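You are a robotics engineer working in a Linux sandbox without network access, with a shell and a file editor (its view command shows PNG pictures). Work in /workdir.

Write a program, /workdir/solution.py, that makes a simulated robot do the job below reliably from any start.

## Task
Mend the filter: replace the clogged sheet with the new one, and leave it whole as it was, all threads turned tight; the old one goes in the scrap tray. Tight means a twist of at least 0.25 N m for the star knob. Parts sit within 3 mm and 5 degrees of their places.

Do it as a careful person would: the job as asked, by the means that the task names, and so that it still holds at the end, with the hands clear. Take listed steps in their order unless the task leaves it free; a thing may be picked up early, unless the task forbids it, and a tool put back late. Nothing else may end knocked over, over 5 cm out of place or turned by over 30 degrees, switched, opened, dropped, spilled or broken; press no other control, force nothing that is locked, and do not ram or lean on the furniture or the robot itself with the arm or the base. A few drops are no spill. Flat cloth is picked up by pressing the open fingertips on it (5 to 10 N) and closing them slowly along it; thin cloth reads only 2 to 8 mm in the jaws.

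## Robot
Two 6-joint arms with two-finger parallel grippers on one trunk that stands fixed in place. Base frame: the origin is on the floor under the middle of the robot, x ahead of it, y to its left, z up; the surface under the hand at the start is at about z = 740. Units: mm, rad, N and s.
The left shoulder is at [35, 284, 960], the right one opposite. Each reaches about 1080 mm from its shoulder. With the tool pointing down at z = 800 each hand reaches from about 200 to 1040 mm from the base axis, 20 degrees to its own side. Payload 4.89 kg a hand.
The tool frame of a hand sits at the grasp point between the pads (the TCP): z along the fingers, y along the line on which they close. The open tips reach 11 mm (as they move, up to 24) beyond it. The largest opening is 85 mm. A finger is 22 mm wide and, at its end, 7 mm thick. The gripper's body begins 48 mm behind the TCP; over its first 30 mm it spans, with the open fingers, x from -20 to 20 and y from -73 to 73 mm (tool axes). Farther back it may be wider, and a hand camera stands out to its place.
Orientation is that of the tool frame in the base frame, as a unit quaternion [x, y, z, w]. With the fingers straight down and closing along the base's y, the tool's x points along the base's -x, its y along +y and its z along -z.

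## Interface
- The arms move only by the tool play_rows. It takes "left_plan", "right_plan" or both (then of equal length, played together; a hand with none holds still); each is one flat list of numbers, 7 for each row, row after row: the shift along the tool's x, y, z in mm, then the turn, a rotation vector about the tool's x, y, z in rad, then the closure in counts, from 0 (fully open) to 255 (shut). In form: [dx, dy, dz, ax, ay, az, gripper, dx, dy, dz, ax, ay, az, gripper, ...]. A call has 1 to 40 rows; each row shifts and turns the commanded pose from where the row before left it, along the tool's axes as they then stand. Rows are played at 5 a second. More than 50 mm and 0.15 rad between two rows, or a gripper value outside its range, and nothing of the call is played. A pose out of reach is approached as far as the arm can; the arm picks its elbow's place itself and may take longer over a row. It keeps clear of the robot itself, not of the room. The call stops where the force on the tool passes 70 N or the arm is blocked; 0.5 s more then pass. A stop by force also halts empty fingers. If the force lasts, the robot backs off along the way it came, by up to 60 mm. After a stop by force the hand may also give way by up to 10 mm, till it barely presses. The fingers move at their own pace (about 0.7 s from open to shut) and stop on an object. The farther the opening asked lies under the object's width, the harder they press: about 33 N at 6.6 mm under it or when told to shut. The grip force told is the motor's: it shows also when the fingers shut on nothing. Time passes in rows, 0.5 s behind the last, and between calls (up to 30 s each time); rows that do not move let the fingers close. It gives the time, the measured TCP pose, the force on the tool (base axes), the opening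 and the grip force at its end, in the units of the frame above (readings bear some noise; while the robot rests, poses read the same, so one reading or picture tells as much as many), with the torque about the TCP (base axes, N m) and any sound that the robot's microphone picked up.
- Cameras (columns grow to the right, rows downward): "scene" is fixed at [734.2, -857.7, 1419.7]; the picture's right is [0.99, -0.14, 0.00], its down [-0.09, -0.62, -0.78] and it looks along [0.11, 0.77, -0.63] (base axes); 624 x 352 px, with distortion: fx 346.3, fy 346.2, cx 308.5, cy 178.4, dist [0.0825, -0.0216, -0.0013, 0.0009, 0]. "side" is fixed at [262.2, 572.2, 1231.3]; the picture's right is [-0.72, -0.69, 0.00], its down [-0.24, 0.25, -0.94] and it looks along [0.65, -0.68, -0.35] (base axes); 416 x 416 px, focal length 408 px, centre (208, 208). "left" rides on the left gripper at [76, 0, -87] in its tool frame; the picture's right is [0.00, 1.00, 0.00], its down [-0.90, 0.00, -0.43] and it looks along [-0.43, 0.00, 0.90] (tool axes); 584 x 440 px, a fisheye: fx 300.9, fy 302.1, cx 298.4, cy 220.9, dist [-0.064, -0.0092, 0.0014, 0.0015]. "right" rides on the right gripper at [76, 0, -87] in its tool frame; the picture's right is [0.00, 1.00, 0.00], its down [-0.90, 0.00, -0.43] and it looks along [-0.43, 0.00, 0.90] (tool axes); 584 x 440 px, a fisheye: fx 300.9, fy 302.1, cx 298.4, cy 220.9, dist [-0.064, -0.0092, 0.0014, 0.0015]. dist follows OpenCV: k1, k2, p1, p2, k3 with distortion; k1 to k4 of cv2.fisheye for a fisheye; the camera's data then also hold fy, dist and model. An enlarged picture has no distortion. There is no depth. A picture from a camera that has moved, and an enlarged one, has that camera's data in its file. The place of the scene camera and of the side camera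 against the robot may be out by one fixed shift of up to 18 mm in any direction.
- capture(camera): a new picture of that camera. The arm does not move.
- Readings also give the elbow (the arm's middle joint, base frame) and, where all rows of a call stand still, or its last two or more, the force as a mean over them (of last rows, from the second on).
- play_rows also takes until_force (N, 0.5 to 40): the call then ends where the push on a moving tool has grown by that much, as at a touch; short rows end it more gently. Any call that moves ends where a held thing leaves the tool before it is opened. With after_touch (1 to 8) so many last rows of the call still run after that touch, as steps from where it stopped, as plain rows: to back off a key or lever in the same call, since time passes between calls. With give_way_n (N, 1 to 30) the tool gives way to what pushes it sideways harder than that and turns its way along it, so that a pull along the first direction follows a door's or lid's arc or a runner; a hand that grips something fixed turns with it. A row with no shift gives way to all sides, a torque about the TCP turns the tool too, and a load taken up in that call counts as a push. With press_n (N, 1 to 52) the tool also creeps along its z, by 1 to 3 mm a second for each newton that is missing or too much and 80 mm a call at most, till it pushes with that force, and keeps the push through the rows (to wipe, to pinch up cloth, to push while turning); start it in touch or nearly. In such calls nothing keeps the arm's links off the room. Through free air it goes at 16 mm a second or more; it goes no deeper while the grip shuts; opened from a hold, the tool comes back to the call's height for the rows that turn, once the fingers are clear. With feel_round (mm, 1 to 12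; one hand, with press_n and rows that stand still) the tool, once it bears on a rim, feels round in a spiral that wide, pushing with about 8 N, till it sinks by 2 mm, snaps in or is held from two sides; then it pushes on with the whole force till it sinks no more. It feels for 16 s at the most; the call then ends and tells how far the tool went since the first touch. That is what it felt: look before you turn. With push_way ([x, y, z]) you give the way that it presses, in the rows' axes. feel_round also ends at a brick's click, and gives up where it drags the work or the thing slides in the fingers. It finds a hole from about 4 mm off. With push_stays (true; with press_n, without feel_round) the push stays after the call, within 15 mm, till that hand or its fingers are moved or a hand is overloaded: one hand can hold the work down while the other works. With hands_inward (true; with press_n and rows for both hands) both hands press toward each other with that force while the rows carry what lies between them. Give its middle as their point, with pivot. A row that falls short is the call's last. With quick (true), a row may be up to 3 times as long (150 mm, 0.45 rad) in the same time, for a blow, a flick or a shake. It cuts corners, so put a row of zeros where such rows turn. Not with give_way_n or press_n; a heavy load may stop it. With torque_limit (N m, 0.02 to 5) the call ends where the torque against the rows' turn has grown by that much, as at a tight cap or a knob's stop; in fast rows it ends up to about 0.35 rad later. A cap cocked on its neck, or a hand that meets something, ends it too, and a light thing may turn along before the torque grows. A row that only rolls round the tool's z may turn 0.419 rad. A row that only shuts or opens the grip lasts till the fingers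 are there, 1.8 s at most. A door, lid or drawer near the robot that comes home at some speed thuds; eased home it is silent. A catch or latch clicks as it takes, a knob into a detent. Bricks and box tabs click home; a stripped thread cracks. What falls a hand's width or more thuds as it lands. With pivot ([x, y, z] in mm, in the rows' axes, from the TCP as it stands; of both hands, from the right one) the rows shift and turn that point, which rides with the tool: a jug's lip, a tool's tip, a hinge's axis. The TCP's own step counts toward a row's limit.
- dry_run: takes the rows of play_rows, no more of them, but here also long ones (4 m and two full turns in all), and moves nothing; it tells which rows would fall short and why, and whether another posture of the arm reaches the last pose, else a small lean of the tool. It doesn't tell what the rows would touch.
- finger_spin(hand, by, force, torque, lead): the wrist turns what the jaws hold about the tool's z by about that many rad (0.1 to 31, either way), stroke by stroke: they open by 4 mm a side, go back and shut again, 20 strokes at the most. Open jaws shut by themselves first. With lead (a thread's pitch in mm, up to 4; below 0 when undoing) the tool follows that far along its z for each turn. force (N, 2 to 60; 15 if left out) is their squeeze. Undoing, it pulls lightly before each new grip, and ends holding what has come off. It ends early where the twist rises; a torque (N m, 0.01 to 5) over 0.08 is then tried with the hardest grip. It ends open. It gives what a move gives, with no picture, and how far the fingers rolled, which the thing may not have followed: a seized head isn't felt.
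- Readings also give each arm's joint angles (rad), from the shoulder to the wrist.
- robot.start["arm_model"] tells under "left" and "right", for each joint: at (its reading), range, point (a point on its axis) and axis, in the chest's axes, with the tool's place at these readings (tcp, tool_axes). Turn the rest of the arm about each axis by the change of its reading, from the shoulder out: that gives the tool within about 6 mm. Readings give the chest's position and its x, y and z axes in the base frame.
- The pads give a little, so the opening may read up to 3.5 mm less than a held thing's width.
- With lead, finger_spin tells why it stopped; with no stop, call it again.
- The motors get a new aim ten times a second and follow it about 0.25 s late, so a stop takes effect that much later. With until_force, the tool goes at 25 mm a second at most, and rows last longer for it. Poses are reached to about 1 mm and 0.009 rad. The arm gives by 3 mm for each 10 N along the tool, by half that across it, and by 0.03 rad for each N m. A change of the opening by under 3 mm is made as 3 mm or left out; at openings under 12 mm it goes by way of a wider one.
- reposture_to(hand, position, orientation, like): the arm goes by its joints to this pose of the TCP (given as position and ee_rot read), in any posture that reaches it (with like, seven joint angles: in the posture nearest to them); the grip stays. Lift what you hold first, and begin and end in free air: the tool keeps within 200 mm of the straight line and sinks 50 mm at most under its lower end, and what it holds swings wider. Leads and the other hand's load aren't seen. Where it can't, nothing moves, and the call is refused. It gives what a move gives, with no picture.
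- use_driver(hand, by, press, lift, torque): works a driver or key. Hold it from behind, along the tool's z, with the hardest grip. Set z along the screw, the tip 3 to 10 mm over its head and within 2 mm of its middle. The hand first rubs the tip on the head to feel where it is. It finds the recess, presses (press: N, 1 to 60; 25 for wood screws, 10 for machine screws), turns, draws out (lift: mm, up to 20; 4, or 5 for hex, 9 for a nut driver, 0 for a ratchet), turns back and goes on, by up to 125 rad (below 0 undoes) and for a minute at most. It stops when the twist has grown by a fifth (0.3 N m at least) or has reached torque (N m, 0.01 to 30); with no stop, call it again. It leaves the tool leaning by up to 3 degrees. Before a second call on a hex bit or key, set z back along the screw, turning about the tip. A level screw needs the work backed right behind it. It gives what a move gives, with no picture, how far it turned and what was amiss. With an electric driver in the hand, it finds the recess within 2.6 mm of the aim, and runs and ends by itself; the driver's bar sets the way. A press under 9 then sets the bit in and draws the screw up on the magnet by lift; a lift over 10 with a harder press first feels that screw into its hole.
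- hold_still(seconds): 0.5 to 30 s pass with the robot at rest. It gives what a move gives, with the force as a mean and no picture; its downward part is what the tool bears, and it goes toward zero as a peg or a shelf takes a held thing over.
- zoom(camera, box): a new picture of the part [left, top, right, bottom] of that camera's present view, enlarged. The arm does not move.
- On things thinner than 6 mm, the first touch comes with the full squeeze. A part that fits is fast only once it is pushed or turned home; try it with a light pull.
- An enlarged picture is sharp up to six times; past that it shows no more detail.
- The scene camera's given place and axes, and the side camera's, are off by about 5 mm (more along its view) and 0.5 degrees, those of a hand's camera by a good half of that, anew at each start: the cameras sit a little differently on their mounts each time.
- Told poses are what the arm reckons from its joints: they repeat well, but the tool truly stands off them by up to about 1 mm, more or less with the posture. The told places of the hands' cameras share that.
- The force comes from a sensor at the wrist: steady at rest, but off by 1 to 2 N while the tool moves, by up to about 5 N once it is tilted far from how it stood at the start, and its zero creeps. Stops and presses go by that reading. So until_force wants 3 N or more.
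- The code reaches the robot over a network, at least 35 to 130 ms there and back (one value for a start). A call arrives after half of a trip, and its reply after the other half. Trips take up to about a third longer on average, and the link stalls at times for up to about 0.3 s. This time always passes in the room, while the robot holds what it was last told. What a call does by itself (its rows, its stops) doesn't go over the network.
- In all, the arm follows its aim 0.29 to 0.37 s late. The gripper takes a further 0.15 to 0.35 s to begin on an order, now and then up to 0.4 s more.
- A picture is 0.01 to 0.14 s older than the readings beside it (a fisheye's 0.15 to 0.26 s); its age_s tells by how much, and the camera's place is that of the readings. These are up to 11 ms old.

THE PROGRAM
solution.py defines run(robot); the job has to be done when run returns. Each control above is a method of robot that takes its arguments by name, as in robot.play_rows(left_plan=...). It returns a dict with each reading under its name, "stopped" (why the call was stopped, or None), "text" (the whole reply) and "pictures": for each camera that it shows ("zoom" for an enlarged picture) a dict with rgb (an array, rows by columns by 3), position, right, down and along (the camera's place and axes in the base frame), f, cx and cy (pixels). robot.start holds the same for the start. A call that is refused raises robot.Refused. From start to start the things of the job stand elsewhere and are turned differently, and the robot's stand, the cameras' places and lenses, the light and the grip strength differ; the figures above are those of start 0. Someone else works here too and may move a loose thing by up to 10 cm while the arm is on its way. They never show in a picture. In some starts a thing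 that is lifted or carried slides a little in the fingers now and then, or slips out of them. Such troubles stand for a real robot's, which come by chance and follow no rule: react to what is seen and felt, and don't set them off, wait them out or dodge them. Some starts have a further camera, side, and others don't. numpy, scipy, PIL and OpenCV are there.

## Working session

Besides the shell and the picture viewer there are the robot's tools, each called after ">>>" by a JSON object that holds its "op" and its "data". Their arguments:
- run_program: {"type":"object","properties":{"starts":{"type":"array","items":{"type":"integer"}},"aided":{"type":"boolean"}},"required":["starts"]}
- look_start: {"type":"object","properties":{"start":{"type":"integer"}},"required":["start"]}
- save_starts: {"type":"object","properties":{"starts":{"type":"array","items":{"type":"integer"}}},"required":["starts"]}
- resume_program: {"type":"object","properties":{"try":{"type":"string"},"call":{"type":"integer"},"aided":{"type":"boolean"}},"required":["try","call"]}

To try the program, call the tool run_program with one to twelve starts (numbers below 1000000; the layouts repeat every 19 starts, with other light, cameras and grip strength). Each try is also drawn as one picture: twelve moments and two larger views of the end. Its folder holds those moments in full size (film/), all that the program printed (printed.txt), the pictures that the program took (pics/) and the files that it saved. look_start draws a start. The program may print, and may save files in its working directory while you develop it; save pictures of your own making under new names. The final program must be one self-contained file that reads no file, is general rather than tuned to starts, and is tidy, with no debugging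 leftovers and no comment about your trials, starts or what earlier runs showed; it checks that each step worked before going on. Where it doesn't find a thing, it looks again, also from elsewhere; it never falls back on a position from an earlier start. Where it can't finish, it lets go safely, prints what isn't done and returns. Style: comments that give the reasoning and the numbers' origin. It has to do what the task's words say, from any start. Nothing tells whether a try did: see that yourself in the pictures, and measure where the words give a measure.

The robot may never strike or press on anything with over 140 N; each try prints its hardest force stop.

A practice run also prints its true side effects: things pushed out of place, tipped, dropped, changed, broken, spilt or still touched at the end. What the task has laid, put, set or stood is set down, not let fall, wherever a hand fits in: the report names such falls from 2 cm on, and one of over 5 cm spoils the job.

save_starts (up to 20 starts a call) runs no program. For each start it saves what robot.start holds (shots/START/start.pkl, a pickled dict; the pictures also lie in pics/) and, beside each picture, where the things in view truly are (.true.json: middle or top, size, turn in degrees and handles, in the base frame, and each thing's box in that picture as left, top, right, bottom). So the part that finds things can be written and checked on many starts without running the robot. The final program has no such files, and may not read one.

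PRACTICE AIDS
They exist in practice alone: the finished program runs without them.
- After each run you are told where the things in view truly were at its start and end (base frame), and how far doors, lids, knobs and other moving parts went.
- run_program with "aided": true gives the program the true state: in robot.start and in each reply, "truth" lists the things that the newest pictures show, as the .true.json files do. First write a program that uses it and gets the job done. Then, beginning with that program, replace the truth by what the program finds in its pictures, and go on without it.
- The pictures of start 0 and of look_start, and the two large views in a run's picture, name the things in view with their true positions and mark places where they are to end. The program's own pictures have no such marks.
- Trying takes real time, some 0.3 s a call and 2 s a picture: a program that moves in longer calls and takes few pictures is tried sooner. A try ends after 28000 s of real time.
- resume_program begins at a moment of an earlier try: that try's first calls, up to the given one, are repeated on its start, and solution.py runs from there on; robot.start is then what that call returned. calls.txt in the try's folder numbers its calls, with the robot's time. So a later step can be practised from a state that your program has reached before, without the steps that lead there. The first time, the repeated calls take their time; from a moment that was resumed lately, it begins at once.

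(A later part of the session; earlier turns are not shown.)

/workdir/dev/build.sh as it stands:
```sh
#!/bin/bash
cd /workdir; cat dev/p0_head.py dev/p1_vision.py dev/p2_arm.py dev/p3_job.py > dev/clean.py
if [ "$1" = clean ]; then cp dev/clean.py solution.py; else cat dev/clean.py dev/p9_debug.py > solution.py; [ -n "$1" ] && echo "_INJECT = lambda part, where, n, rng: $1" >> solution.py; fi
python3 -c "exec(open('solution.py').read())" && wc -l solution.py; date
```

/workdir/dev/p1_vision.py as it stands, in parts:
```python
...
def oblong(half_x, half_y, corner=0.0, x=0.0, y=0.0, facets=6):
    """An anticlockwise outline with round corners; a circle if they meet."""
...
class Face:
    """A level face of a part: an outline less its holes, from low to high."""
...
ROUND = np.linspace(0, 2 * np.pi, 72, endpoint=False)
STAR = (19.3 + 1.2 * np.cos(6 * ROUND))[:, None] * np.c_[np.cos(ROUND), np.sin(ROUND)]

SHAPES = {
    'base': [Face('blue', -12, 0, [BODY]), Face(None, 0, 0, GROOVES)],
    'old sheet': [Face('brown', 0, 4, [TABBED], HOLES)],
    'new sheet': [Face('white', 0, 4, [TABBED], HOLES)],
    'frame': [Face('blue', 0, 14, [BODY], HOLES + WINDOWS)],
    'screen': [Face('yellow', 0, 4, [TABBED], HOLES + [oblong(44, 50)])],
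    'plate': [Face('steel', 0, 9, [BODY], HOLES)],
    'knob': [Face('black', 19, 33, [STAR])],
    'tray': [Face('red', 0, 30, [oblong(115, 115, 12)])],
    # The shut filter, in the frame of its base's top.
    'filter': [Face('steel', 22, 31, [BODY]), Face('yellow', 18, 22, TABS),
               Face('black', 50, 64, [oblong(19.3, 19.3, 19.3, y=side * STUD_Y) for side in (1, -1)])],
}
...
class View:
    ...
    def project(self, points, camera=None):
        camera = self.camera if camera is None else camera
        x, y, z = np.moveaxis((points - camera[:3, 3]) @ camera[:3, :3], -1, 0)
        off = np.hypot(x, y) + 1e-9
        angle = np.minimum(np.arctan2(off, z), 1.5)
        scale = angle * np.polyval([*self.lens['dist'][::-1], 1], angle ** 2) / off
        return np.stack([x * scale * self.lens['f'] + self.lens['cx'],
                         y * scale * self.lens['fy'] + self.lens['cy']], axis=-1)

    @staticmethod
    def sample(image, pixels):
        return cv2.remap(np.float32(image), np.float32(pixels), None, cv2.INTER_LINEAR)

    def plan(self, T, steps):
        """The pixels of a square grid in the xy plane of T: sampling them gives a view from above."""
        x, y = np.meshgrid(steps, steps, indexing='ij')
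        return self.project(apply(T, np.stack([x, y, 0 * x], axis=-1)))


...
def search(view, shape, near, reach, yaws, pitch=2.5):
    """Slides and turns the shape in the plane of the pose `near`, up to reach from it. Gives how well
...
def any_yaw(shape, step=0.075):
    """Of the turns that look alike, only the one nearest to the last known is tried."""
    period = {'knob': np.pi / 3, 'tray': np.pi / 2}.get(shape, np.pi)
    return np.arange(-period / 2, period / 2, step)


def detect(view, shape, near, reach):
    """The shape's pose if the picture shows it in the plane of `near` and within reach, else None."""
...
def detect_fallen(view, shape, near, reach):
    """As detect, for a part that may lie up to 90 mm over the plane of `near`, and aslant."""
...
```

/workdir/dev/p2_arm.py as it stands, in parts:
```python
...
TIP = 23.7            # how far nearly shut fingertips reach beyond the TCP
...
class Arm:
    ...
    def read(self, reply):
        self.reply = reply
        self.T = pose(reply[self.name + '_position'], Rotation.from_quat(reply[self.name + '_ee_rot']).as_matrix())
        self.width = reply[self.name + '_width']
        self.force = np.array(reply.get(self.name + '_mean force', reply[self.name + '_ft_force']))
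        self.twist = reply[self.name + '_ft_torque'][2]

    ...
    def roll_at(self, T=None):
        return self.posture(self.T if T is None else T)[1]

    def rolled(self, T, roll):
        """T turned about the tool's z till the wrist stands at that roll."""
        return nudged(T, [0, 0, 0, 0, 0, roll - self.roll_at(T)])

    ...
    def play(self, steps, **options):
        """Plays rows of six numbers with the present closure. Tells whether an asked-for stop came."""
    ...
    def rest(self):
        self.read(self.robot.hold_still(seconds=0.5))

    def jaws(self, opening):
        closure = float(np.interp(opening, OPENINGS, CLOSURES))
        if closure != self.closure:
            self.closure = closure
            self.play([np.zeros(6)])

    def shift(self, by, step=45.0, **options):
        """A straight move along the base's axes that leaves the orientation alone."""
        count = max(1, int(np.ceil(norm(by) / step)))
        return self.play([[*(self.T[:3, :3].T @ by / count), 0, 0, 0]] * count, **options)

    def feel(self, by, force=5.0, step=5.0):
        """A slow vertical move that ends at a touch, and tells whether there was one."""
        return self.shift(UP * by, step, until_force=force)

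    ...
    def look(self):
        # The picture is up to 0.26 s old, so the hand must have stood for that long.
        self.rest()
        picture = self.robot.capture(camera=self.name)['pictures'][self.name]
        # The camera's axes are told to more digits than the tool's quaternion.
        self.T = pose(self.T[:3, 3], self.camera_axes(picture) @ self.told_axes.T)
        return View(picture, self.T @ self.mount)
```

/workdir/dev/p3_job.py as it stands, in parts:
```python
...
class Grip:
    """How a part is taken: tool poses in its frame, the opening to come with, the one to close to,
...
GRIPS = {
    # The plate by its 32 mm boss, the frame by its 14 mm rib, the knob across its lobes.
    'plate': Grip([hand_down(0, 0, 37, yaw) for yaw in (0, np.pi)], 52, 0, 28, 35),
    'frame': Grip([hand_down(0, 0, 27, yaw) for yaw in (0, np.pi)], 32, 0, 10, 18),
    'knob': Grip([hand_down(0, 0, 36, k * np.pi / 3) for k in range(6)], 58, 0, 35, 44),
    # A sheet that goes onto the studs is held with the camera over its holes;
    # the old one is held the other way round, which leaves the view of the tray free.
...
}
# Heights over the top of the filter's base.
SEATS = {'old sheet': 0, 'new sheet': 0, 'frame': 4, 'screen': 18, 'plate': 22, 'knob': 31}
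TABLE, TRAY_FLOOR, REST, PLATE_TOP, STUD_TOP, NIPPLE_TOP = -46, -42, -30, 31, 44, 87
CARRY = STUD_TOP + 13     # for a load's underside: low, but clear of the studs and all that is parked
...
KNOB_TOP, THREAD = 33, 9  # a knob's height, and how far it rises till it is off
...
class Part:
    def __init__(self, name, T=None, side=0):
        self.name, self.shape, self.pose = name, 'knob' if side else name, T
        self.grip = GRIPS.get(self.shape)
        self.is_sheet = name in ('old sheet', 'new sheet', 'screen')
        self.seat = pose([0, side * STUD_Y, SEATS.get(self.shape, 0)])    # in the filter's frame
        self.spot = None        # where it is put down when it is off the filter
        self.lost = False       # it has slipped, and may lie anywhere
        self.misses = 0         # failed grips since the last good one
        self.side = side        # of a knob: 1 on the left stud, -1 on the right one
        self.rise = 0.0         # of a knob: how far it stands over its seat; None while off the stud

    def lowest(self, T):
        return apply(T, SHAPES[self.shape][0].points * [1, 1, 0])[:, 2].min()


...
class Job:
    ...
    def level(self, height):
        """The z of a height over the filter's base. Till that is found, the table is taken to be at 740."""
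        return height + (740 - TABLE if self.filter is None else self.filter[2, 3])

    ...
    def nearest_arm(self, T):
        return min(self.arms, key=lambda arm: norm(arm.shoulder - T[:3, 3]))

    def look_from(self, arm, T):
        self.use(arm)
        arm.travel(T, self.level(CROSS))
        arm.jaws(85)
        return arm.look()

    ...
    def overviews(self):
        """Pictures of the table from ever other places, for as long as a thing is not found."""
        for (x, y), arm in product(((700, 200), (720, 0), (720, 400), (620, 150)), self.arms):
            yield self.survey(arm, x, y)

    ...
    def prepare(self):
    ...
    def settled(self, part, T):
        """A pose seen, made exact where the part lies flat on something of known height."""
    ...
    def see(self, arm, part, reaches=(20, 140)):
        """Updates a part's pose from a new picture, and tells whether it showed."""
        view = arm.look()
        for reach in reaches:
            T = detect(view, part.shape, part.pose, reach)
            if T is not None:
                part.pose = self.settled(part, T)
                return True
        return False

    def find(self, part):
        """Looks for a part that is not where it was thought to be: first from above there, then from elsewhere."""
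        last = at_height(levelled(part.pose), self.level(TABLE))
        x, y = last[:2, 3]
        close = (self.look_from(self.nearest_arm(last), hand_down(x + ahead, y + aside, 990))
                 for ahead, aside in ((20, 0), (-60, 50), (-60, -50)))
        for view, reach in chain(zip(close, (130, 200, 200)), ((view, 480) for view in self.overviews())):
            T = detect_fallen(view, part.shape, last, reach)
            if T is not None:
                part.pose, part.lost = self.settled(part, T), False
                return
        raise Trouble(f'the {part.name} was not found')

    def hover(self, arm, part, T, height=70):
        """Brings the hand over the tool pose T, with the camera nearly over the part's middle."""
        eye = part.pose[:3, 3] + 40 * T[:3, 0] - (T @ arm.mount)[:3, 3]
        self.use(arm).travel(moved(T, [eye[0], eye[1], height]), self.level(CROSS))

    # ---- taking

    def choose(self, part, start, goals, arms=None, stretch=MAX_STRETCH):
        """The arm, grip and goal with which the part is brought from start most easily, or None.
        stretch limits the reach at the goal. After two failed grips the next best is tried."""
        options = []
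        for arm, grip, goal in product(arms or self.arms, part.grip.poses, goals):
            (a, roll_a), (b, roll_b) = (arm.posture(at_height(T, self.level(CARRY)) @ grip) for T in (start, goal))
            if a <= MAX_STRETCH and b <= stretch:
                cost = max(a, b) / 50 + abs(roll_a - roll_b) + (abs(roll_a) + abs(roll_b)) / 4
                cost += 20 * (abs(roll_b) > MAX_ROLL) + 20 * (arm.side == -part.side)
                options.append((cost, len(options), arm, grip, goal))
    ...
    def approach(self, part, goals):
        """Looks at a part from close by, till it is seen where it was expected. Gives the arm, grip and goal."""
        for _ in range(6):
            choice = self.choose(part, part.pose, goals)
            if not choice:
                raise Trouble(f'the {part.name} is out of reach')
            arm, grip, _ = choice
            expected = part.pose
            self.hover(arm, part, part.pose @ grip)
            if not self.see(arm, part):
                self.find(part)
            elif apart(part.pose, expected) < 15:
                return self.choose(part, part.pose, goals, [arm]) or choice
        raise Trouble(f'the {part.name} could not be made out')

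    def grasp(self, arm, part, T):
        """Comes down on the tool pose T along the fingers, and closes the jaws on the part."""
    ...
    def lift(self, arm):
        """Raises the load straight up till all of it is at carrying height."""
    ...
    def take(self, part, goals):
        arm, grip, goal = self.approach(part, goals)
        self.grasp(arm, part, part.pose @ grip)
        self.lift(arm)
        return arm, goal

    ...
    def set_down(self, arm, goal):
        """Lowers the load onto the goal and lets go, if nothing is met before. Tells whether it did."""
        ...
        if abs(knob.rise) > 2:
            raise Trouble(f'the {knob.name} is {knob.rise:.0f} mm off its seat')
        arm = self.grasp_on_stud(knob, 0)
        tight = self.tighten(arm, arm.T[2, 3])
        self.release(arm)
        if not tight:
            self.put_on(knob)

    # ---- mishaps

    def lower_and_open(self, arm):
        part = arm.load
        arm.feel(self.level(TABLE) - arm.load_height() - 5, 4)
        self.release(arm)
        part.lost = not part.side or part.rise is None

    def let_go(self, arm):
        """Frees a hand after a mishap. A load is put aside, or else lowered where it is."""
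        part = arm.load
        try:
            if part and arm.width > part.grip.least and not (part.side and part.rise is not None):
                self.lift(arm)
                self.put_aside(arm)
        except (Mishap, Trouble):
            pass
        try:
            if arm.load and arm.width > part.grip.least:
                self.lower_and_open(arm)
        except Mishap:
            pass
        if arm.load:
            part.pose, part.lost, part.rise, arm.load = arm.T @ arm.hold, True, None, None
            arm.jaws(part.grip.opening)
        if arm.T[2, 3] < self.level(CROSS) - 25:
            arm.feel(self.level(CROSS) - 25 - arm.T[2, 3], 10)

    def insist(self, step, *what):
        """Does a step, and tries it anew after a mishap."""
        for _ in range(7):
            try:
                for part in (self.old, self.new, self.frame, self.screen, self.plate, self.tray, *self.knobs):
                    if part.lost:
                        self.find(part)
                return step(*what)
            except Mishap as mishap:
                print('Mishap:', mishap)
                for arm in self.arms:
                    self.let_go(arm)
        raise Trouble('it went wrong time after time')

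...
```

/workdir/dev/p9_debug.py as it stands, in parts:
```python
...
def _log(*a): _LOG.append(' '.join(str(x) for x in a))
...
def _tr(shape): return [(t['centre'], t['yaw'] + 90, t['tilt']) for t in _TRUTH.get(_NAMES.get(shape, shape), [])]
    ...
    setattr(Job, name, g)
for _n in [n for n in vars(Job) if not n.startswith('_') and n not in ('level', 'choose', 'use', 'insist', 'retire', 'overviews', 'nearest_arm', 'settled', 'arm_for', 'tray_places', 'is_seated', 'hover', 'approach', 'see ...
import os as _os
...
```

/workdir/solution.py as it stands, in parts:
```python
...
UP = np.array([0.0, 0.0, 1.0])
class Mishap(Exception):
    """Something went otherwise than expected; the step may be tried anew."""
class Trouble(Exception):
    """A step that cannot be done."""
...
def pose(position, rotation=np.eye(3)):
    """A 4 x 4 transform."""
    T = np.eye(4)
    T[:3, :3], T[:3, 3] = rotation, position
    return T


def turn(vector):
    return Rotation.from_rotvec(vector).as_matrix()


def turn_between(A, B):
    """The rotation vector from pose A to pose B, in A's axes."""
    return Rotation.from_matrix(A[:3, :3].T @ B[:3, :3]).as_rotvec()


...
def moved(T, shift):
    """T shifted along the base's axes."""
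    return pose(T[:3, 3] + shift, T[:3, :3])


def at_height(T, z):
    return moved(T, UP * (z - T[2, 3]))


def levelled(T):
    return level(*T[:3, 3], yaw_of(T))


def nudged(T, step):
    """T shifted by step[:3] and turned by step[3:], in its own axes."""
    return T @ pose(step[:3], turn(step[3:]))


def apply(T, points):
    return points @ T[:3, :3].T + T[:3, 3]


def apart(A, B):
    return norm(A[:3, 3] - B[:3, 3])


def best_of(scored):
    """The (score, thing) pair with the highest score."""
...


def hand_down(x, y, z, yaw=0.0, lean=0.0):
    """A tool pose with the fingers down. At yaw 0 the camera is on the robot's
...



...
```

View /workdir/runs/017_start16/film.png

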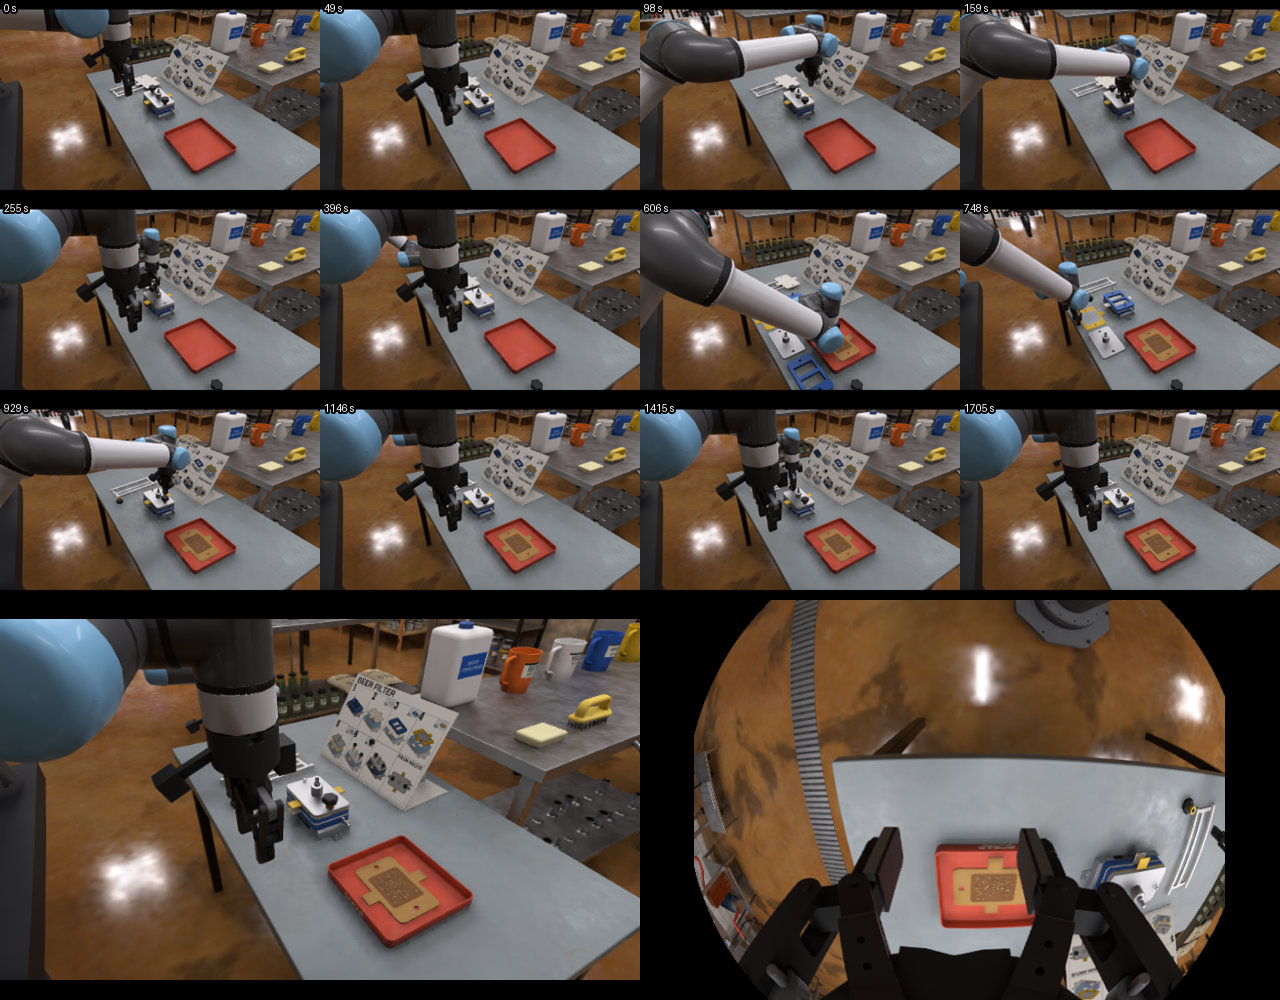

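```bash
cd /workdir/dev; cp p1_vision.py p1_v3.py; cp p3_job.py p3_v3.py; cp p2_arm.py p2_v3.py
python3 - <<'EOF'
import re
def sub(f, a, b, n=1):
    s=open(f).read(); assert s.count(a)>=1, a; assert n==0 or s.count(a)==n, (a, s.count(a)); open(f,'w').write(s.replace(a,b))
f='p1_vision.py'
sub(f,"""np.c_[np.cos(ROUND), np.sin(ROUND)]

SHAPES""","""np.c_[np.cos(ROUND), np.sin(ROUND)]
HUB = oblong(10, 10, 10)
KNOB_SHAPES = ('knob', 'knob on its head', 'knob on its side')

SHAPES""")
sub(f,"""    'knob': [Face('black', 19, 33, [STAR])],
""","""    'knob': [Face('black', 19, 33, [STAR])],
    # A fallen knob shows its brass hub. On its side, x runs from the middle of the head to the hub.
    'knob on its head': [Face('black', 0, 14, [STAR], [HUB]), Face('brown', 14, 33, [HUB], [HUB / 2])],
    'knob on its side': [Face('black', 0, 25, [oblong(7, 20)]), Face('brown', 18, 20, [oblong(9.5, 10, x=16.5)])],
""")
sub(f,"""    @staticmethod
    def sample(""","""    def hide(self, middle, radius):
        \"\"\"Leaves out of account the part of the picture that a ball would cover.\"\"\"
        size = self.lens['f'] * radius / norm(middle - self.camera[:3, 3])
        cv2.circle(self.clear, [int(v) for v in self.project(middle)], int(size), 0, -1)

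    @staticmethod
    def sample(""")
sub(f,"""    period = {'knob': np.pi / 3, 'tray': np.pi / 2}.get(shape, np.pi)
""","""    period = 2 * np.pi / {'knob': 6, 'knob on its head': 6, 'knob on its side': 1, 'tray': 4}.get(shape, 2)
""")
s=open(f).read()
s+='''

def match_knob(view, near, reach):
    """The best score, pose and shape among the ways in which a knob can lie in the plane of `near`."""
    pitch = 1.5 if reach < 50 else 2.5
    return best_of([(*search(view, shape, near, reach, any_yaw(shape, pitch / 15), pitch), shape) for shape in KNOB_SHAPES])
'''
open(f,'w').write(s)

f='p3_job.py'
sub(f,"""    # A sheet that goes onto the studs""","""    # A fallen knob is taken by its 20 mm hub if that points up, else by its head.
    'knob on its head': Grip([hand_down(0, 0, 18 + TIP, k * np.pi / 3) for k in range(6)], 48, 0, 15, 44),
    'knob on its side': Grip([hand_down(0, 0, 6 + TIP, yaw) for yaw in (0, np.pi)], 58, 0, 15, 44),
    # A sheet that goes onto the studs""")
sub(f,"""# Heights over the top of the filter's base.""","""# A quarter turn takes a fallen knob one step toward upright. For each way of lying: the place of the
# fingertips that keeps them off the table before and after, the point that comes to lie lowest, the next shape.
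TIPPINGS = {'knob on its head': ([5.5, 0, 21], [18, 0, 7], 'knob on its side'),
            'knob on its side': ([4, 0, 11], [26, 0, 18], 'knob')}
# Heights over the top of the filter's base.""")
sub(f,"""        self.grip = GRIPS.get(self.shape)
""","")
sub(f,"""    def lowest(self, T):""","""    @property
    def grip(self):
        return GRIPS[self.shape]

    def lowest(self, T):""")
sub(f,"""        view = arm.look()
        for reach in reaches:
            T = detect(view, part.shape, part.pose, reach)
            if T is not None:
                part.pose = self.settled(part, T)
                return True
        return False

    def find(self, part):
        \"\"\"Looks for a part that is not where it was thought to be: first from above there, then from elsewhere.\"\"\"
        last = at_height(levelled(part.pose), self.level(TABLE))
        x, y = last[:2, 3]
        close = (self.look_from(self.nearest_arm(last), hand_down(x + ahead, y + aside, 990))
                 for ahead, aside in ((20, 0), (-60, 50), (-60, -50)))
        for view, reach in chain(zip(close, (130, 200, 200)), ((view, 480) for view in self.overviews())):
            T = detect_fallen(view, part.shape, last, reach)
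            if T is not None:
                part.pose, part.lost = self.settled(part, T), False
                return
        raise Trouble(f'the {part.name} was not found')
""","""        view = arm.look()
        for reach in reaches:
            if part.side and part.rise is None:
                self.hide_other(view, part)
                score, T, shape = match_knob(view, part.pose, reach)
                if score < 0.35 or shape != part.shape:
                    continue
                if shape != 'knob':
                    part.pose = T
                    return True
            T = detect(view, part.shape, part.pose, reach)
            if T is not None:
                part.pose = self.settled(part, T)
                return True
        return False

    def hide_other(self, view, knob):
        view.hide(apply(self.knobs[knob.side < 0].pose, UP * 20), 28)

    def searches(self, part):
        \"\"\"Pictures for finding a lost part, each with the place on the table to search round, and how far.
        They are taken first from over where it last was, then from elsewhere.\"\"\"
        last = at_height(levelled(part.pose), self.level(TABLE))
        for ahead, aside, reach in ((20, 0, 160), (-60, 50, 220), (-60, -50, 220)):
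            T = hand_down(last[0, 3] + ahead, last[1, 3] + aside, 990)
            yield self.look_from(self.nearest_arm(last), T), last, reach
        for view in self.overviews():
            yield view, last, 480
        raise Trouble(f'the {part.name} was not found')

    def find(self, part):
        for view, near, reach in self.searches(part):
            T = detect_fallen(view, part.shape, near, reach)
            if T is not None:
                part.pose, part.lost = self.settled(part, T), False
                return
""")
sub(f,"""                self.find(part)
            elif apart(part.pose, expected) < 15:""","""                part.lost = True
                raise Mishap(f'the {part.name} is not where it was left')
            if apart(part.pose, expected) < 15:""")
sub(f,"""    # ---- mishaps
""","""    # ---- a knob that has fallen

    def find_knob(self, knob):
        \"\"\"Finds where and how a knob lies. It is too small for a picture to tell on what, so its height is felt.\"\"\"
        mistaken = []
        for view, near, reach in self.searches(knob):
            self.hide_other(view, knob)
            for place in mistaken:
                view.hide(place, 28)
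            on_plate = self.filter @ pose(UP * PLATE_TOP)
            score, knob.pose, knob.shape = best_of([match_knob(view, near, reach), match_knob(view, on_plate, 85)])
            if score < 0.25:
                continue
            arm = self.nearest_arm(knob.pose)
            self.hover(arm, knob, arm.rolled(knob.pose @ knob.grip.poses[0], 0), 130)
            view = arm.look()
            self.hide_other(view, knob)
            score, T, knob.shape = match_knob(view, knob.pose, 40)
            if score > 0.35:
                top = 36 if knob.shape == 'knob on its side' else KNOB_TOP
                knob.pose = at_height(T, self.feel_top(arm, moved(T, UP * top), 35) - top)
                return
            mistaken.append(apply(knob.pose, UP * 20))

    def feel_top(self, arm, T, doubt):
        \"\"\"The height at which the shut fingertips touch, within doubt of the place T.\"\"\"
        arm.jaws(0)
        arm.go(arm.rolled(hand_down(*T[:2, 3], T[2, 3] + TIP + doubt), arm.roll_at()), wary=True)
        if not arm.feel(-doubt - 10, 4, 2.5):
            raise Mishap('nothing is felt where it was seen')
        arm.rest()
        z = arm.T[2, 3] - TIP
        arm.shift(UP * 40)
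        return z

    def retrieve(self, knob):
        \"\"\"Finds a knob and stands it up. That takes a leaning hand and so room: the screen's spot is free
        whenever knobs are handled. The knob is laid there so that the hand leans out to its own side.\"\"\"
        bench = self.screen.spot @ level(0, 0, 0, knob.side * 1.9)
        for _ in range(6):
            self.find_knob(knob)
            if knob.shape == 'knob':
                knob.lost = False
                if apart(knob.pose, self.filter @ knob.seat @ pose(UP * THREAD)) < 5:
                    knob.rise = THREAD
                return
            if apart(knob.pose, bench) > 30 or norm(turn_between(knob.pose, bench)) > 0.55:
                arm, _ = self.take(knob, [bench])
            else:
                arm, _, _ = self.approach(knob, [bench])
                tips, foot, shape = TIPPINGS[knob.shape]
                # The camera stands out, so the hand can lean less toward it than away from it.
                self.grasp(arm, knob, knob.pose @ hand_down(*tips, lean=0.52) @ pose([0, 0, -TIP]))
                self.lift(arm)
                knob.shape, arm.hold = shape, arm.hold @ pose(foot, turn([0, -np.pi / 2, 0]))
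            if not self.set_down(arm, bench):
                raise Mishap(f'the {knob.name} could not be put down')
        raise Mishap(f'the {knob.name} does not stand up')

    # ---- mishaps
""")
sub(f,"""                    if part.lost:
                        self.find(part)""","""                    if part.lost:
                        (self.retrieve if part.side else self.find)(part)""")
sub(f,"""not (part.side and part.rise is not None):""","""not part.lost and not (part.side and part.rise is not None):""")
EOF
cat > t_knob.py <<'EOF'
# ---- test harness: drops a knob again and again
def _drop_test(job, knob, count, places):
    for k in range(count):
        try:
            def go():
                arm, _ = job.take(knob, [knob.spot])
                x, y, lean = places(k)
                goal = arm.rolled(job.filter @ hand_down(x, y, CARRY + 36), _RNG.uniform(-1, 1))
                arm.go(nudged(goal, [0, 0, 0, 0, lean, 0]))
                _log('** injected drop', k, x, y, lean)
                c = arm.closure; arm.load = None; arm.jaws(arm.width + 5); arm.rest(); arm.rest(); arm.load = knob; arm.closure = c
                try: arm.play([np.zeros(6)])
                except Mishap: pass
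                job.let_go(arm); arm.look()
            job.insist(go)
            print(k, 'fell', _tr('knob'))
            job.insist(job.park, knob)
            print(k, '  parked', _tr('knob'))
        except Trouble as t:
            print(k, 'TROUBLE', t, _tr('knob')); return
def _mend(job):
    job.prepare()
    knob = job.knobs[_KNOB]
    job.insist(job.take_off, knob)
    _drop_test(job, knob, _N, lambda k: _PLACES(k, knob.side))
Job.mend = _mend
EOF
sed -i "s/^_wrap_fn('search'.*/_s0 = search\n_wrap_fn('search', lambda a, o: '%s r%d %s %.2f' % (a[1], a[3], _ps(o[1]), o[0]))\n_wrap_fn('match_knob', lambda a, o: '%s %s %.2f truth %s' % (o[2], _ps(o[1]), o[0], _tr('knob')))/" p9_debug.py
sed -i "s/'hover', 'approach', 'see')/'hover', 'approach', 'see', 'hide_other', 'searches')/" p9_debug.py
./build.sh; cat t_knob.py >> ../solution.py; echo "_KNOB=1; _N=3; _PLACES=lambda k,s: [(-150,40,0.9),(-130,0,-0.5),(-62,20,0.0)][k]" >> ../solution.py
```

```text
1330 solution.py
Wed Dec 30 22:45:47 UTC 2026
```

>>> {"op": "run_program", "data": {"starts": [16], "aided": true}}

```text
start 16: the program ran to its end; ended at 600 s after 324 calls; force stops 0; side effects: filter knob on the floor; picture: runs/018_start16/film.png
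truly, at the start (base frame, mm): new sheet middle [882.0, 235.0, 758.0], turned -83.0 degrees; hop screen middle [810.0, -50.0, 806.0], turned -90.0 degrees; filter frame middle [810.0, -50.0, 797.0], turned -90.0 degrees; pressure plate middle [810.0, -50.0, 840.0], turned -90.0 degrees; star knob middle [810.0, 18.0, 833.0], turned -90.0 degrees; star knob middle [810.0, -118.0, 833.0], turned -90.0 degrees; clogged sheet middle [810.0, -50.0, 788.0], turned -90.0 degrees; scrap tray top [830.0, -370.0, 744.0], turned -90.0 degrees
truly, at the end (base frame, mm): new sheet middle [882.0, 235.0, 758.0], turned -83.0 degrees; hop screen middle [810.0, -50.0, 806.0], turned -90.0 degrees; filter frame middle [810.0, -50.0, 797.0], turned -90.0 degrees; pressure plate middle [810.0, -50.0, 840.0], turned -90.0 degrees; star knob middle [-424.0, -435.0, 20.0], turned -52.0 degrees; star knob middle [810.0, -118.0, 833.0], turned -90.0 degrees; clogged sheet middle [810.0, -50.0, 788.0], turned -90.0 degrees; scrap tray top [830.0, -370.0, 744.0], turned -90.0 degrees; leaflet middle [1117.0, 61.0, 873.0], turned -86.0 degrees; scrap tray middle [830.0, -370.0, 755.0], turned -90.0 degrees; sheet rest middle [783.0, 222.0, 748.0], turned -83.0 degrees
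0 fell [([603.0, 30.0, 756.0], 12.0, 0), ([810.0, -118.0, 833.0], 0.0, 0)]
Mishap: nothing is felt where it was seen
0   parked [([635.0, 114.0, 756.0], -16.0, 0), ([810.0, -118.0, 833.0], 0.0, 0)]
1 fell [([-424.0, -435.0, 20.0], 38.0, 90), ([810.0, -118.0, 833.0], 0.0, 0)]
1 TROUBLE the left knob was not found [([-424.0, -435.0, 20.0], 38.0, 90), ([810.0, -118.0, 833.0], 0.0, 0)]
Done.
```

```bash
cd /workdir/runs/018_start16; grep -v "search knob" log.txt | awk '/injected drop 0/{p=1} p' | cut -c1-215 | head -90
```

```text
** injected drop 0 -150 40 0.9
          ~ star knob [([604.0, 34.0, 757.0], 9.0, 3), ([810.0, -118.0, 833.0], 0.0, 0)]
  #142 249s l 1r [0. 0. 0. 0. 0. 0.] g117 > [624.9, 14.5, 879.2] q -0.284 F [-3.9, -3.15, 5.52] M -0.58 w 46.4 0.1  ['heard: thud']
          ~ star knob [([603.0, 30.0, 756.0], 12.0, 0), ([810.0, -118.0, 833.0], 0.0, 0)]
  #143 250s l still > [624.9, 14.5, 879.2] q -0.284 F [-3.9, -3.21, 5.7] M -0.6 w 46.4 0.2  
  #144 252s l still > [624.9, 14.5, 879.2] q -0.284 F [-3.96, -3.16, 5.65] M -0.62 w 46.4 0.0  
  #145 253s l 1r [0. 0. 0. 0. 0. 0.] g255 > [624.9, 14.5, 879.2] q -0.284 F [-3.96, -3.16, 5.61] M -0.61 w 0.0 33.9  
== let_go left
  #146 255s l 1r [0. 0. 0. 0. 0. 0.] g80 > [624.9, 14.5, 879.2] q -0.284 F [-3.96, -3.15, 5.6] M -0.61 w 57.9 0.1  
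  #147 256s l 4r [ 13.39   0.06 -10.63   0.     0.     0.  ] g80 until_f=10 > [625.4, 14.3, 895.9] q -0.286 F [-4.4, -3.4, 5.4] M -0.7 w 57.9 0.0  
  #148 257s l still > [625.4, 14.3, 895.8] q -0.284 F [-4.17, -3.45, 5.14] M -0.69 w 57.9 0.0  
  #149 capture left
== retrieve left knob
== find_knob left knob
== look_from left 
  #150 259s l 1r [ 24.03  -2.46 -10.77   0.     0.     0.  ] g80 > [619.4, 17.8, 921.4] q -0.286 F [-3.8, -2.9, 4.6] M -0.61 w 57.9 0.0  
  #151 260s l 2r [ 0.    0.    0.    0.    0.   -0.68] g80 > [619.5, 17.7, 921.6] q 0.396 F [-4.6, -3.3, 5.5] M -0.7 w 57.9 0.1  
  #152 262s l 7r [ 16.62  42.24 -52.56   0.67  -0.61  -0.28] g80 > [629.6, 38.2, 989.8] q 0.389 F [-0.3, -0.2, -0.2] M 0.0 w 57.9 0.0  
  #153 263s l 1r [0. 0. 0. 0. 0. 0.] g0 > [629.8, 38.1, 989.8] q 0.389 F [-0.52, 0.18, -0.04] M 0.0 w 84.8 0.0  
  #154 264s l still > [629.8, 38.1, 989.8] q 0.389 F [-0.5, 0.18, -0.03] M -0.01 w 84.8 0.0  
  #155 capture left
    match_knob knob (603.5 30.1 740.3 y70.9 t0.000) 0.79 truth [([603.0, 30.0, 756.0], 12.0, 0), ([810.0, -118.0, 833.0], 0.0, 0)]
    match_knob knob (775.0 -35.1 817.3 y-1.4 t0.000) 0.30 truth [([603.0, 30.0, 756.0], 12.0, 0), ([810.0, -118.0, 833.0], 0.0, 0)]
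  #156 270s l 18r [-13.39 -20.23  83.51  -0.    -0.     0.42] g0 until_f=8 > [638.6, 15.8, 907.1] q 0.0 F [-1.4, 0.2, 1.2] M 0.02 w 84.8 0.0  
  #157 271s l still > [638.6, 15.9, 907.3] q 0.002 F [-1.13, -0.17, 1.46] M 0.02 w 84.8 0.1  
  #158 capture left
    match_knob knob (602.0 30.6 740.3 y75.2 t0.000) 0.82 truth [([603.0, 30.0, 756.0], 12.0, 0), ([810.0, -118.0, 833.0], 0.0, 0)]
== feel_top left  
  #159 276s l 1r [0. 0. 0. 0. 0. 0.] g255 > [638.6, 15.9, 907.3] q 0.002 F [-1.17, -0.16, 1.43] M 0.02 w 0.0 29.6  
  #160 280s l 17r [39.29 -1.44 75.34 -0.   -0.    0.  ] g255 until_f=8 > [602.7, 30.9, 832.6] q -0.007 F [-0.1, -0.7, 0.7] M 0.04 w 0.0 30.1  
          ~ star knob [([651.0, -54.0, 756.0], 10.0, 0), ([810.0, -118.0, 833.0], 0.0, 0)]
  #161 284s l 18r [-0.09  0.02 45.    0.    0.    0.  ] g255 until_f=4 > [602.7, 30.5, 787.5] q -0.005 F [-0.7, 0.0, 0.9] M 0.01 w 0.0 29.7  
!! feel_top Mishap('nothing is felt where it was seen')
!! find_knob Mishap('nothing is felt where it was seen')
!! retrieve Mishap('nothing is felt where it was seen')
== let_go right
== let_go left
  #162 289s l 22r [   0.21   -0.05 -108.8     0.      0.      0.  ] g255 until_f=10 > [602.3, 30.6, 895.0] q -0.005 F [-0.6, -0.4, 0.4] M 0.0 w 0.0 30.0  
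== retrieve left knob
== find_knob left knob
== look_from left 
  #163 291s l 4r [-20.29   4.99 -95.03  -0.    -0.    -0.43] g255 > [623.0, 30.4, 989.8] q 0.412 F [-0.9, -0.3, -0.2] M 0.01 w 0.0 30.1  
  #164 293s l 1r [0. 0. 0. 0. 0. 0.] g0 > [623.0, 30.4, 989.9] q 0.412 F [-0.74, -0.33, -0.07] M 0.01 w 84.8 0.1  
  #165 294s l still > [623.0, 30.4, 989.9] q 0.412 F [-0.71, -0.28, -0.11] M 0.01 w 84.8 0.0  
  #166 capture left
    match_knob knob (649.1 -51.9 740.3 y69.5 t0.000) 0.75 truth [([651.0, -54.0, 756.0], 10.0, 0), ([810.0, -118.0, 833.0], 0.0, 0)]
    match_knob knob (772.5 -42.6 817.3 y17.7 t0.000) 0.29 truth [([651.0, -54.0, 756.0], 10.0, 0), ([810.0, -118.0, 833.0], 0.0, 0)]
  #167 297s l 2r [0.   0.   0.   0.   0.   0.74] g0 > [623.0, 30.4, 989.8] q -0.335 F [-1.0, -0.5, 0.2] M -0.01 w 84.8 0.1  
  #168 299s l 9r [266.66 309.51 -90.84  -0.     0.    -0.74] g0 > [499.1, 429.0, 1080.6] q -0.335 F [-0.7, 0.2, 0.6] M 0.01 w 84.8 0.1  
  #169 302s r 10r [-242.82  350.3   160.22    0.      0.     -0.37] g255 > [683.3, -42.2, 920.1] q -0.007 F [0.5, 0.3, -0.3] M 0.01 w 0.0 22.4  
  #170 304s r 3r [-0.37 -0.32 13.8  -0.   -0.    0.  ] g255 until_f=8 > [684.2, -42.7, 906.5] q -0.01 F [-0.2, 0.3, 1.4] M 0.01 w 0.0 22.1  
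  #171 305s r still > [684.2, -42.7, 906.0] q -0.01 F [0.04, 0.15, 1.07] M 0.01 w 0.0 22.4  
  #172 capture right
    match_knob knob (649.5 -55.3 740.3 y73.9 t0.000) 0.78 truth [([651.0, -54.0, 756.0], 10.0, 0), ([810.0, -118.0, 833.0], 0.0, 0)]
== feel_top right  
  #173 311s r 17r [36.81  0.81 74.06  0.   -0.   -0.  ] g255 until_f=8 > [649.4, -56.3, 831.2] q -0.003 F [0.6, -0.1, 0.8] M 0.01 w 0.0 22.1  
  #174 315s r 18r [ 0.18  0.03 45.    0.    0.    0.  ] g255 until_f=4 > [649.8, -56.0, 796.9] q -0.003 F [0.2, 0.0, 0.7] M 0.02 w 0.0 32.1 STOP in row 16 (right hand): the force on the tool changed by as much as wa
  #175 316s r still > [649.8, -56.0, 796.9] q -0.003 F [-0.18, -0.12, 0.67] M 0.02 w 0.0 23.4  
  #176 317s r 1r [ -0.16  -0.03 -40.     0.     0.     0.  ] g255 > [649.2, -56.4, 836.4] q -0.003 F [0.2, 0.6, -0.6] M -0.01 w 0.0 22.2  
== park left knob
== take left knob 
  #177 318s r 2r [ -0.33  -0.06 -84.9    0.     0.     0.  ] g255 > [649.7, -55.7, 921.3] q -0.003 F [0.2, 0.6, 0.7] M -0.03 w 0.0 22.7  
  #178 321s r 10r [ 219.04 -335.56 -159.35    0.      0.01    0.36] g255 > [500.3, -430.5, 1080.2] q -0.337 F [-0.2, 0.4, 0.0] M 0.0 w 0.0 22.2  
  #179 322s l 3r [ 0.    0.    0.    0.    0.   -1.04] g0 > [499.3, 429.4, 1080.9] q 0.71 F [-0.1, -0.1, 0.3] M 0.01 w 84.8 0.0  
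  #180 326s l 12r [ 147.1  -473.99  160.13   -0.      0.      0.8 ] g0 > [685.6, -45.6, 922.0] q 0.709 F [-1.1, 0.1, 0.6] M 0.0 w 84.8 0.0  
  #181 330s l 16r [-1.12  0.51 75.8  -0.   -0.   -0.  ] g0 until_f=8 > [687.4, -45.7, 847.3] q 0.71 F [-0.9, 0.3, 0.9] M 0.02 w 84.8 0.1  
  #182 331s l still > [687.4, -45.7, 847.3] q 0.71 F [-1.05, 0.04, 1.09] M 0.02 w 84.8 0.1  
  #183 capture left
    match_knob knob (649.5 -55.3 740.2 y72.5 t0.000) 0.82 truth [([651.0, -54.0, 756.0], 10.0, 0), ([810.0, -118.0, 833.0], 0.0, 0)]
    fit knob (650.8 -54.9 740.2 y70.4 t0.000) share 1.00 n42  centre [650.77 -54.87 756.67] truth [([651.0, -54.0, 756.0], 10.0, 0), ([810.0, -118.0, 833.0], 0.0, 0)]
== grasp left left knob 
  #184 334s l 1r [0. 0. 0. 0. 0. 0.] g80 > [687.3, -45.7, 847.3] q 0.71 F [-1.04, 0.01, 1.1] M 0.02 w 57.6 0.1  
  #185 336s l 9r [37.68 -1.11 16.05 -0.    0.    0.06] g80 until_f=8 > [650.5, -54.1, 831.2] q 0.679 F [-0.3, 0.3, 1.1] M 0.01 w 57.6 0.0  
  #186 337s l 1r [-0.12 -0.8   0.02  0.    0.   -0.  ] g80 > [651.1, -55.7, 831.6] q 0.679 F [-0.5, 0.2, 0.2] M 0.01 w 57.6 0.0  
  #187 340s l 12r [-0.01 -0.   55.43  0.    0.    0.  ] g80 until_f=4 > [650.5, -55.7, 776.2] q 0.681 F [-0.1, 0.6, 1.0] M 0.03 w 57.6 0.1  
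  #188 342s l still > [650.6, -55.7, 776.2] q 0.681 F [-0.4, 0.36, 1.1] M 0.03 w 57.6 0.1  
          ~ star knob [([651.0, -55.0, 757.0], 10.0, 0), ([810.0, -118.0, 833.0], 0.0, 0)]
  #189 344s l 1r [0. 0. 0. 0. 0. 0.] g255 > [650.5, -55.7, 776.2] q 0.682 F [-0.36, 0.2, 1.35] M 0.04 w 40.8 41.5  
  #190 345s l still > [650.5, -55.7, 776.2] q 0.682 F [-0.36, 0.19, 1.37] M 0.04 w 40.8 41.5  
== lift left
          ~ star knob [([651.0, -55.0, 903.0], 10.0, 0), ([810.0, -118.0, 833.0], 0.0, 0)]
  #191 352s l 30r [   0.     0.  -146.1    0.     0.     0. ] g255 until_f=18 > [650.2, -55.5, 922.8] q 0.682 F [-0.6, 0.4, -0.3] M -0.01 w 40.8 41.6  
== check_hold left
   hold left knob [ 0.  0. 36.] [  -0.      0.   -104.72]
== put_aside left
== set_down left 
== carry left 
          ~ star knob [([651.0, -56.0, 904.0], -28.0, 0), ([810.0, -118.0, 833.0], 0.0, 0)]
  #192 353s l 3r [0.   0.   0.   0.   0.   0.68] g255 > [650.2, -55.5, 923.5] q 0.005 F [-0.6, 0.6, -0.6] M 0.02 w 40.8 41.8  
          ~ star knob [([636.0, 115.0, 903.0], -16.0, 0), ([810.0, -118.0, 833.0], 0.0, 0)]
```

```bash
cd /workdir/dev; grep -v "search knob" ../runs/018_start16/log.txt | awk '/injected drop 1/{p=1} p' | cut -c1-200 | head -12; grep "match_knob" ../runs/018_start16/log.txt | tail -24 | cut -c1-70 | awk '{print $(NF-2),$(NF-1),$NF}' | tr '\n' ';'
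python3 - <<'EOF'
s=open('t_knob.py').read()
s=s.replace("x, y, lean = places(k)","x, y, z, lean = places(k)")
s=s.replace("""                goal = arm.rolled(job.filter @ hand_down(x, y, CARRY + 36), _RNG.uniform(-1, 1))
                arm.go(nudged(goal, [0, 0, 0, 0, lean, 0]))
""","""                goal = job.filter @ hand_down(x, y, CARRY + 36, knob.side * _RNG.uniform(1.2, 2.0) if lean else _RNG.uniform(-1, 1))
                arm.go(goal); arm.go(nudged(goal, [0, 0, 0, 0, -lean, 0])); arm.go(at_height(arm.T, job.level(z)), wary=True)
""")
open('t_knob.py','w').write(s)
EOF
./build.sh; cat t_knob.py >> ../solution.py; echo "_KNOB=1; _N=3; _PLACES=lambda k,s: [(-150,100,-16,-1.05),(-150,90,10,-1.2),(-30,30,93,0.0)][k]" >> ../solution.py
```

```text
** injected drop 1 -130 0 -0.5
          ~ star knob [([478.0, -159.0, 485.0], 15.0, 34), ([810.0, -118.0, 833.0], 0.0, 0)]
  #214 396s l 1r [0. 0. 0. 0. 0. 0.] g117 > [680.8, -50.0, 878.6] q 0.932 F [-1.67, -1.07, -2.24] M 0.04 w 45.6 0.1  ['heard: thud']
          ~ star knob [([-205.0, -543.0, 24.0], 117.0, 106), ([810.0, -118.0, 833.0], 0.0, 0)]
  #215 397s l still > [680.7, -50.0, 878.5] q 0.932 F [-1.65, -1.09, -2.06] M 0.04 w 45.6 0.0  ['heard: thud, thud']
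          ~ star knob [([-421.0, -439.0, 20.0], 38.0, 90), ([810.0, -118.0, 833.0], 0.0, 0)]
  #216 398s l still > [680.8, -50.0, 878.6] q 0.932 F [-1.63, -1.06, -2.06] M 0.05 w 45.6 0.0  
          ~ star knob [([-424.0, -435.0, 20.0], 38.0, 90), ([810.0, -118.0, 833.0], 0.0, 0)]
  #217 399s l 1r [0. 0. 0. 0. 0. 0.] g255 > [680.7, -50.0, 878.6] q 0.932 F [-1.65, -1.11, -2.1] M 0.04 w 0.0 33.6  
== let_go left
  #218 401s l 1r [0. 0. 0. 0. 0. 0.] g80 > [680.7, -50.1, 878.6] q 0.932 F [-1.62, -1.11, -2.1] M 0.03 w 57.9 0.0  
  #219 403s l 4r [ -8.47   0.04 -15.54   0.     0.     0.  ] g80 until_f=10 > [680.8, -50.1, 895.5] q 0.932 F [-1.2, -1.2, -2.9] M 0.03 w 57.9 0.1  
0.40 truth [([-42;y179.9 t0.000) 0.29;0.26 truth [([-42;0.33 truth [([-4;y179.9 t0.000) 0.27;0.24 truth [([-4;y-94.5 t0.000) 0.38;y179.9 t0.000) 0.27;y148.5 t0.000) 0.27;0.31 truth [([-42;y179.9 t0.000) 0.24;y-129.3 t0.000) 0.1;0.33 truth [([-424;y-17.7 t0.000) 0.29;y119.1 t0.000) 0.11;y58.3 t0.000) 0.33;y-161.0 t0.000) 0.3;y-81.6 t0.000) 0.2;0.29 truth [([;y179.9 t0.000) 0.21;0.30 truth [([-;0.32 truth [([-42;0.28 truth [([-42;0.24 truth [([-42;1330 solution.py
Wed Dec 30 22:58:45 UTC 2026
```

>>> {"op": "run_program", "data": {"starts": [16], "aided": true}}

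```text
start 16: the program ran to its end; ended at 746 s after 387 calls; force stops 0; side effects: none; picture: runs/019_start16/film.png
truly, at the start (base frame, mm): new sheet middle [882.0, 235.0, 758.0], turned -83.0 degrees; hop screen middle [810.0, -50.0, 806.0], turned -90.0 degrees; filter frame middle [810.0, -50.0, 797.0], turned -90.0 degrees; pressure plate middle [810.0, -50.0, 840.0], turned -90.0 degrees; star knob middle [810.0, 18.0, 833.0], turned -90.0 degrees; star knob middle [810.0, -118.0, 833.0], turned -90.0 degrees; clogged sheet middle [810.0, -50.0, 788.0], turned -90.0 degrees; scrap tray top [830.0, -370.0, 744.0], turned -90.0 degrees
truly, at the end (base frame, mm): new sheet middle [882.0, 235.0, 758.0], turned -83.0 degrees; hop screen middle [810.0, -50.0, 806.0], turned -90.0 degrees; filter frame middle [810.0, -50.0, 797.0], turned -90.0 degrees; pressure plate middle [810.0, -50.0, 840.0], turned -90.0 degrees; star knob middle [635.0, 114.0, 756.0], turned -46.0 degrees; star knob middle [810.0, -118.0, 833.0], turned -90.0 degrees; clogged sheet middle [810.0, -50.0, 788.0], turned -90.0 degrees; scrap tray top [830.0, -370.0, 744.0], turned -90.0 degrees; sheet rest middle [783.0, 222.0, 748.0], turned -83.0 degrees
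0 fell [([636.0, 113.0, 756.0], 97.0, 0), ([810.0, -118.0, 833.0], 0.0, 0)]
0   parked [([634.0, 114.0, 756.0], 44.0, 0), ([810.0, -118.0, 833.0], 0.0, 0)]
1 fell [([674.0, 25.0, 760.0], 244.0, 90), ([810.0, -118.0, 833.0], 0.0, 0)]
1   parked [([634.0, 114.0, 756.0], 44.0, 0), ([810.0, -118.0, 833.0], 0.0, 0)]
2 fell [([782.0, -19.0, 833.0], 42.0, 0), ([810.0, -118.0, 833.0], 0.0, 0)]
2   parked [([635.0, 114.0, 756.0], 44.0, 0), ([810.0, -118.0, 833.0], 0.0, 0)]
Done.
```

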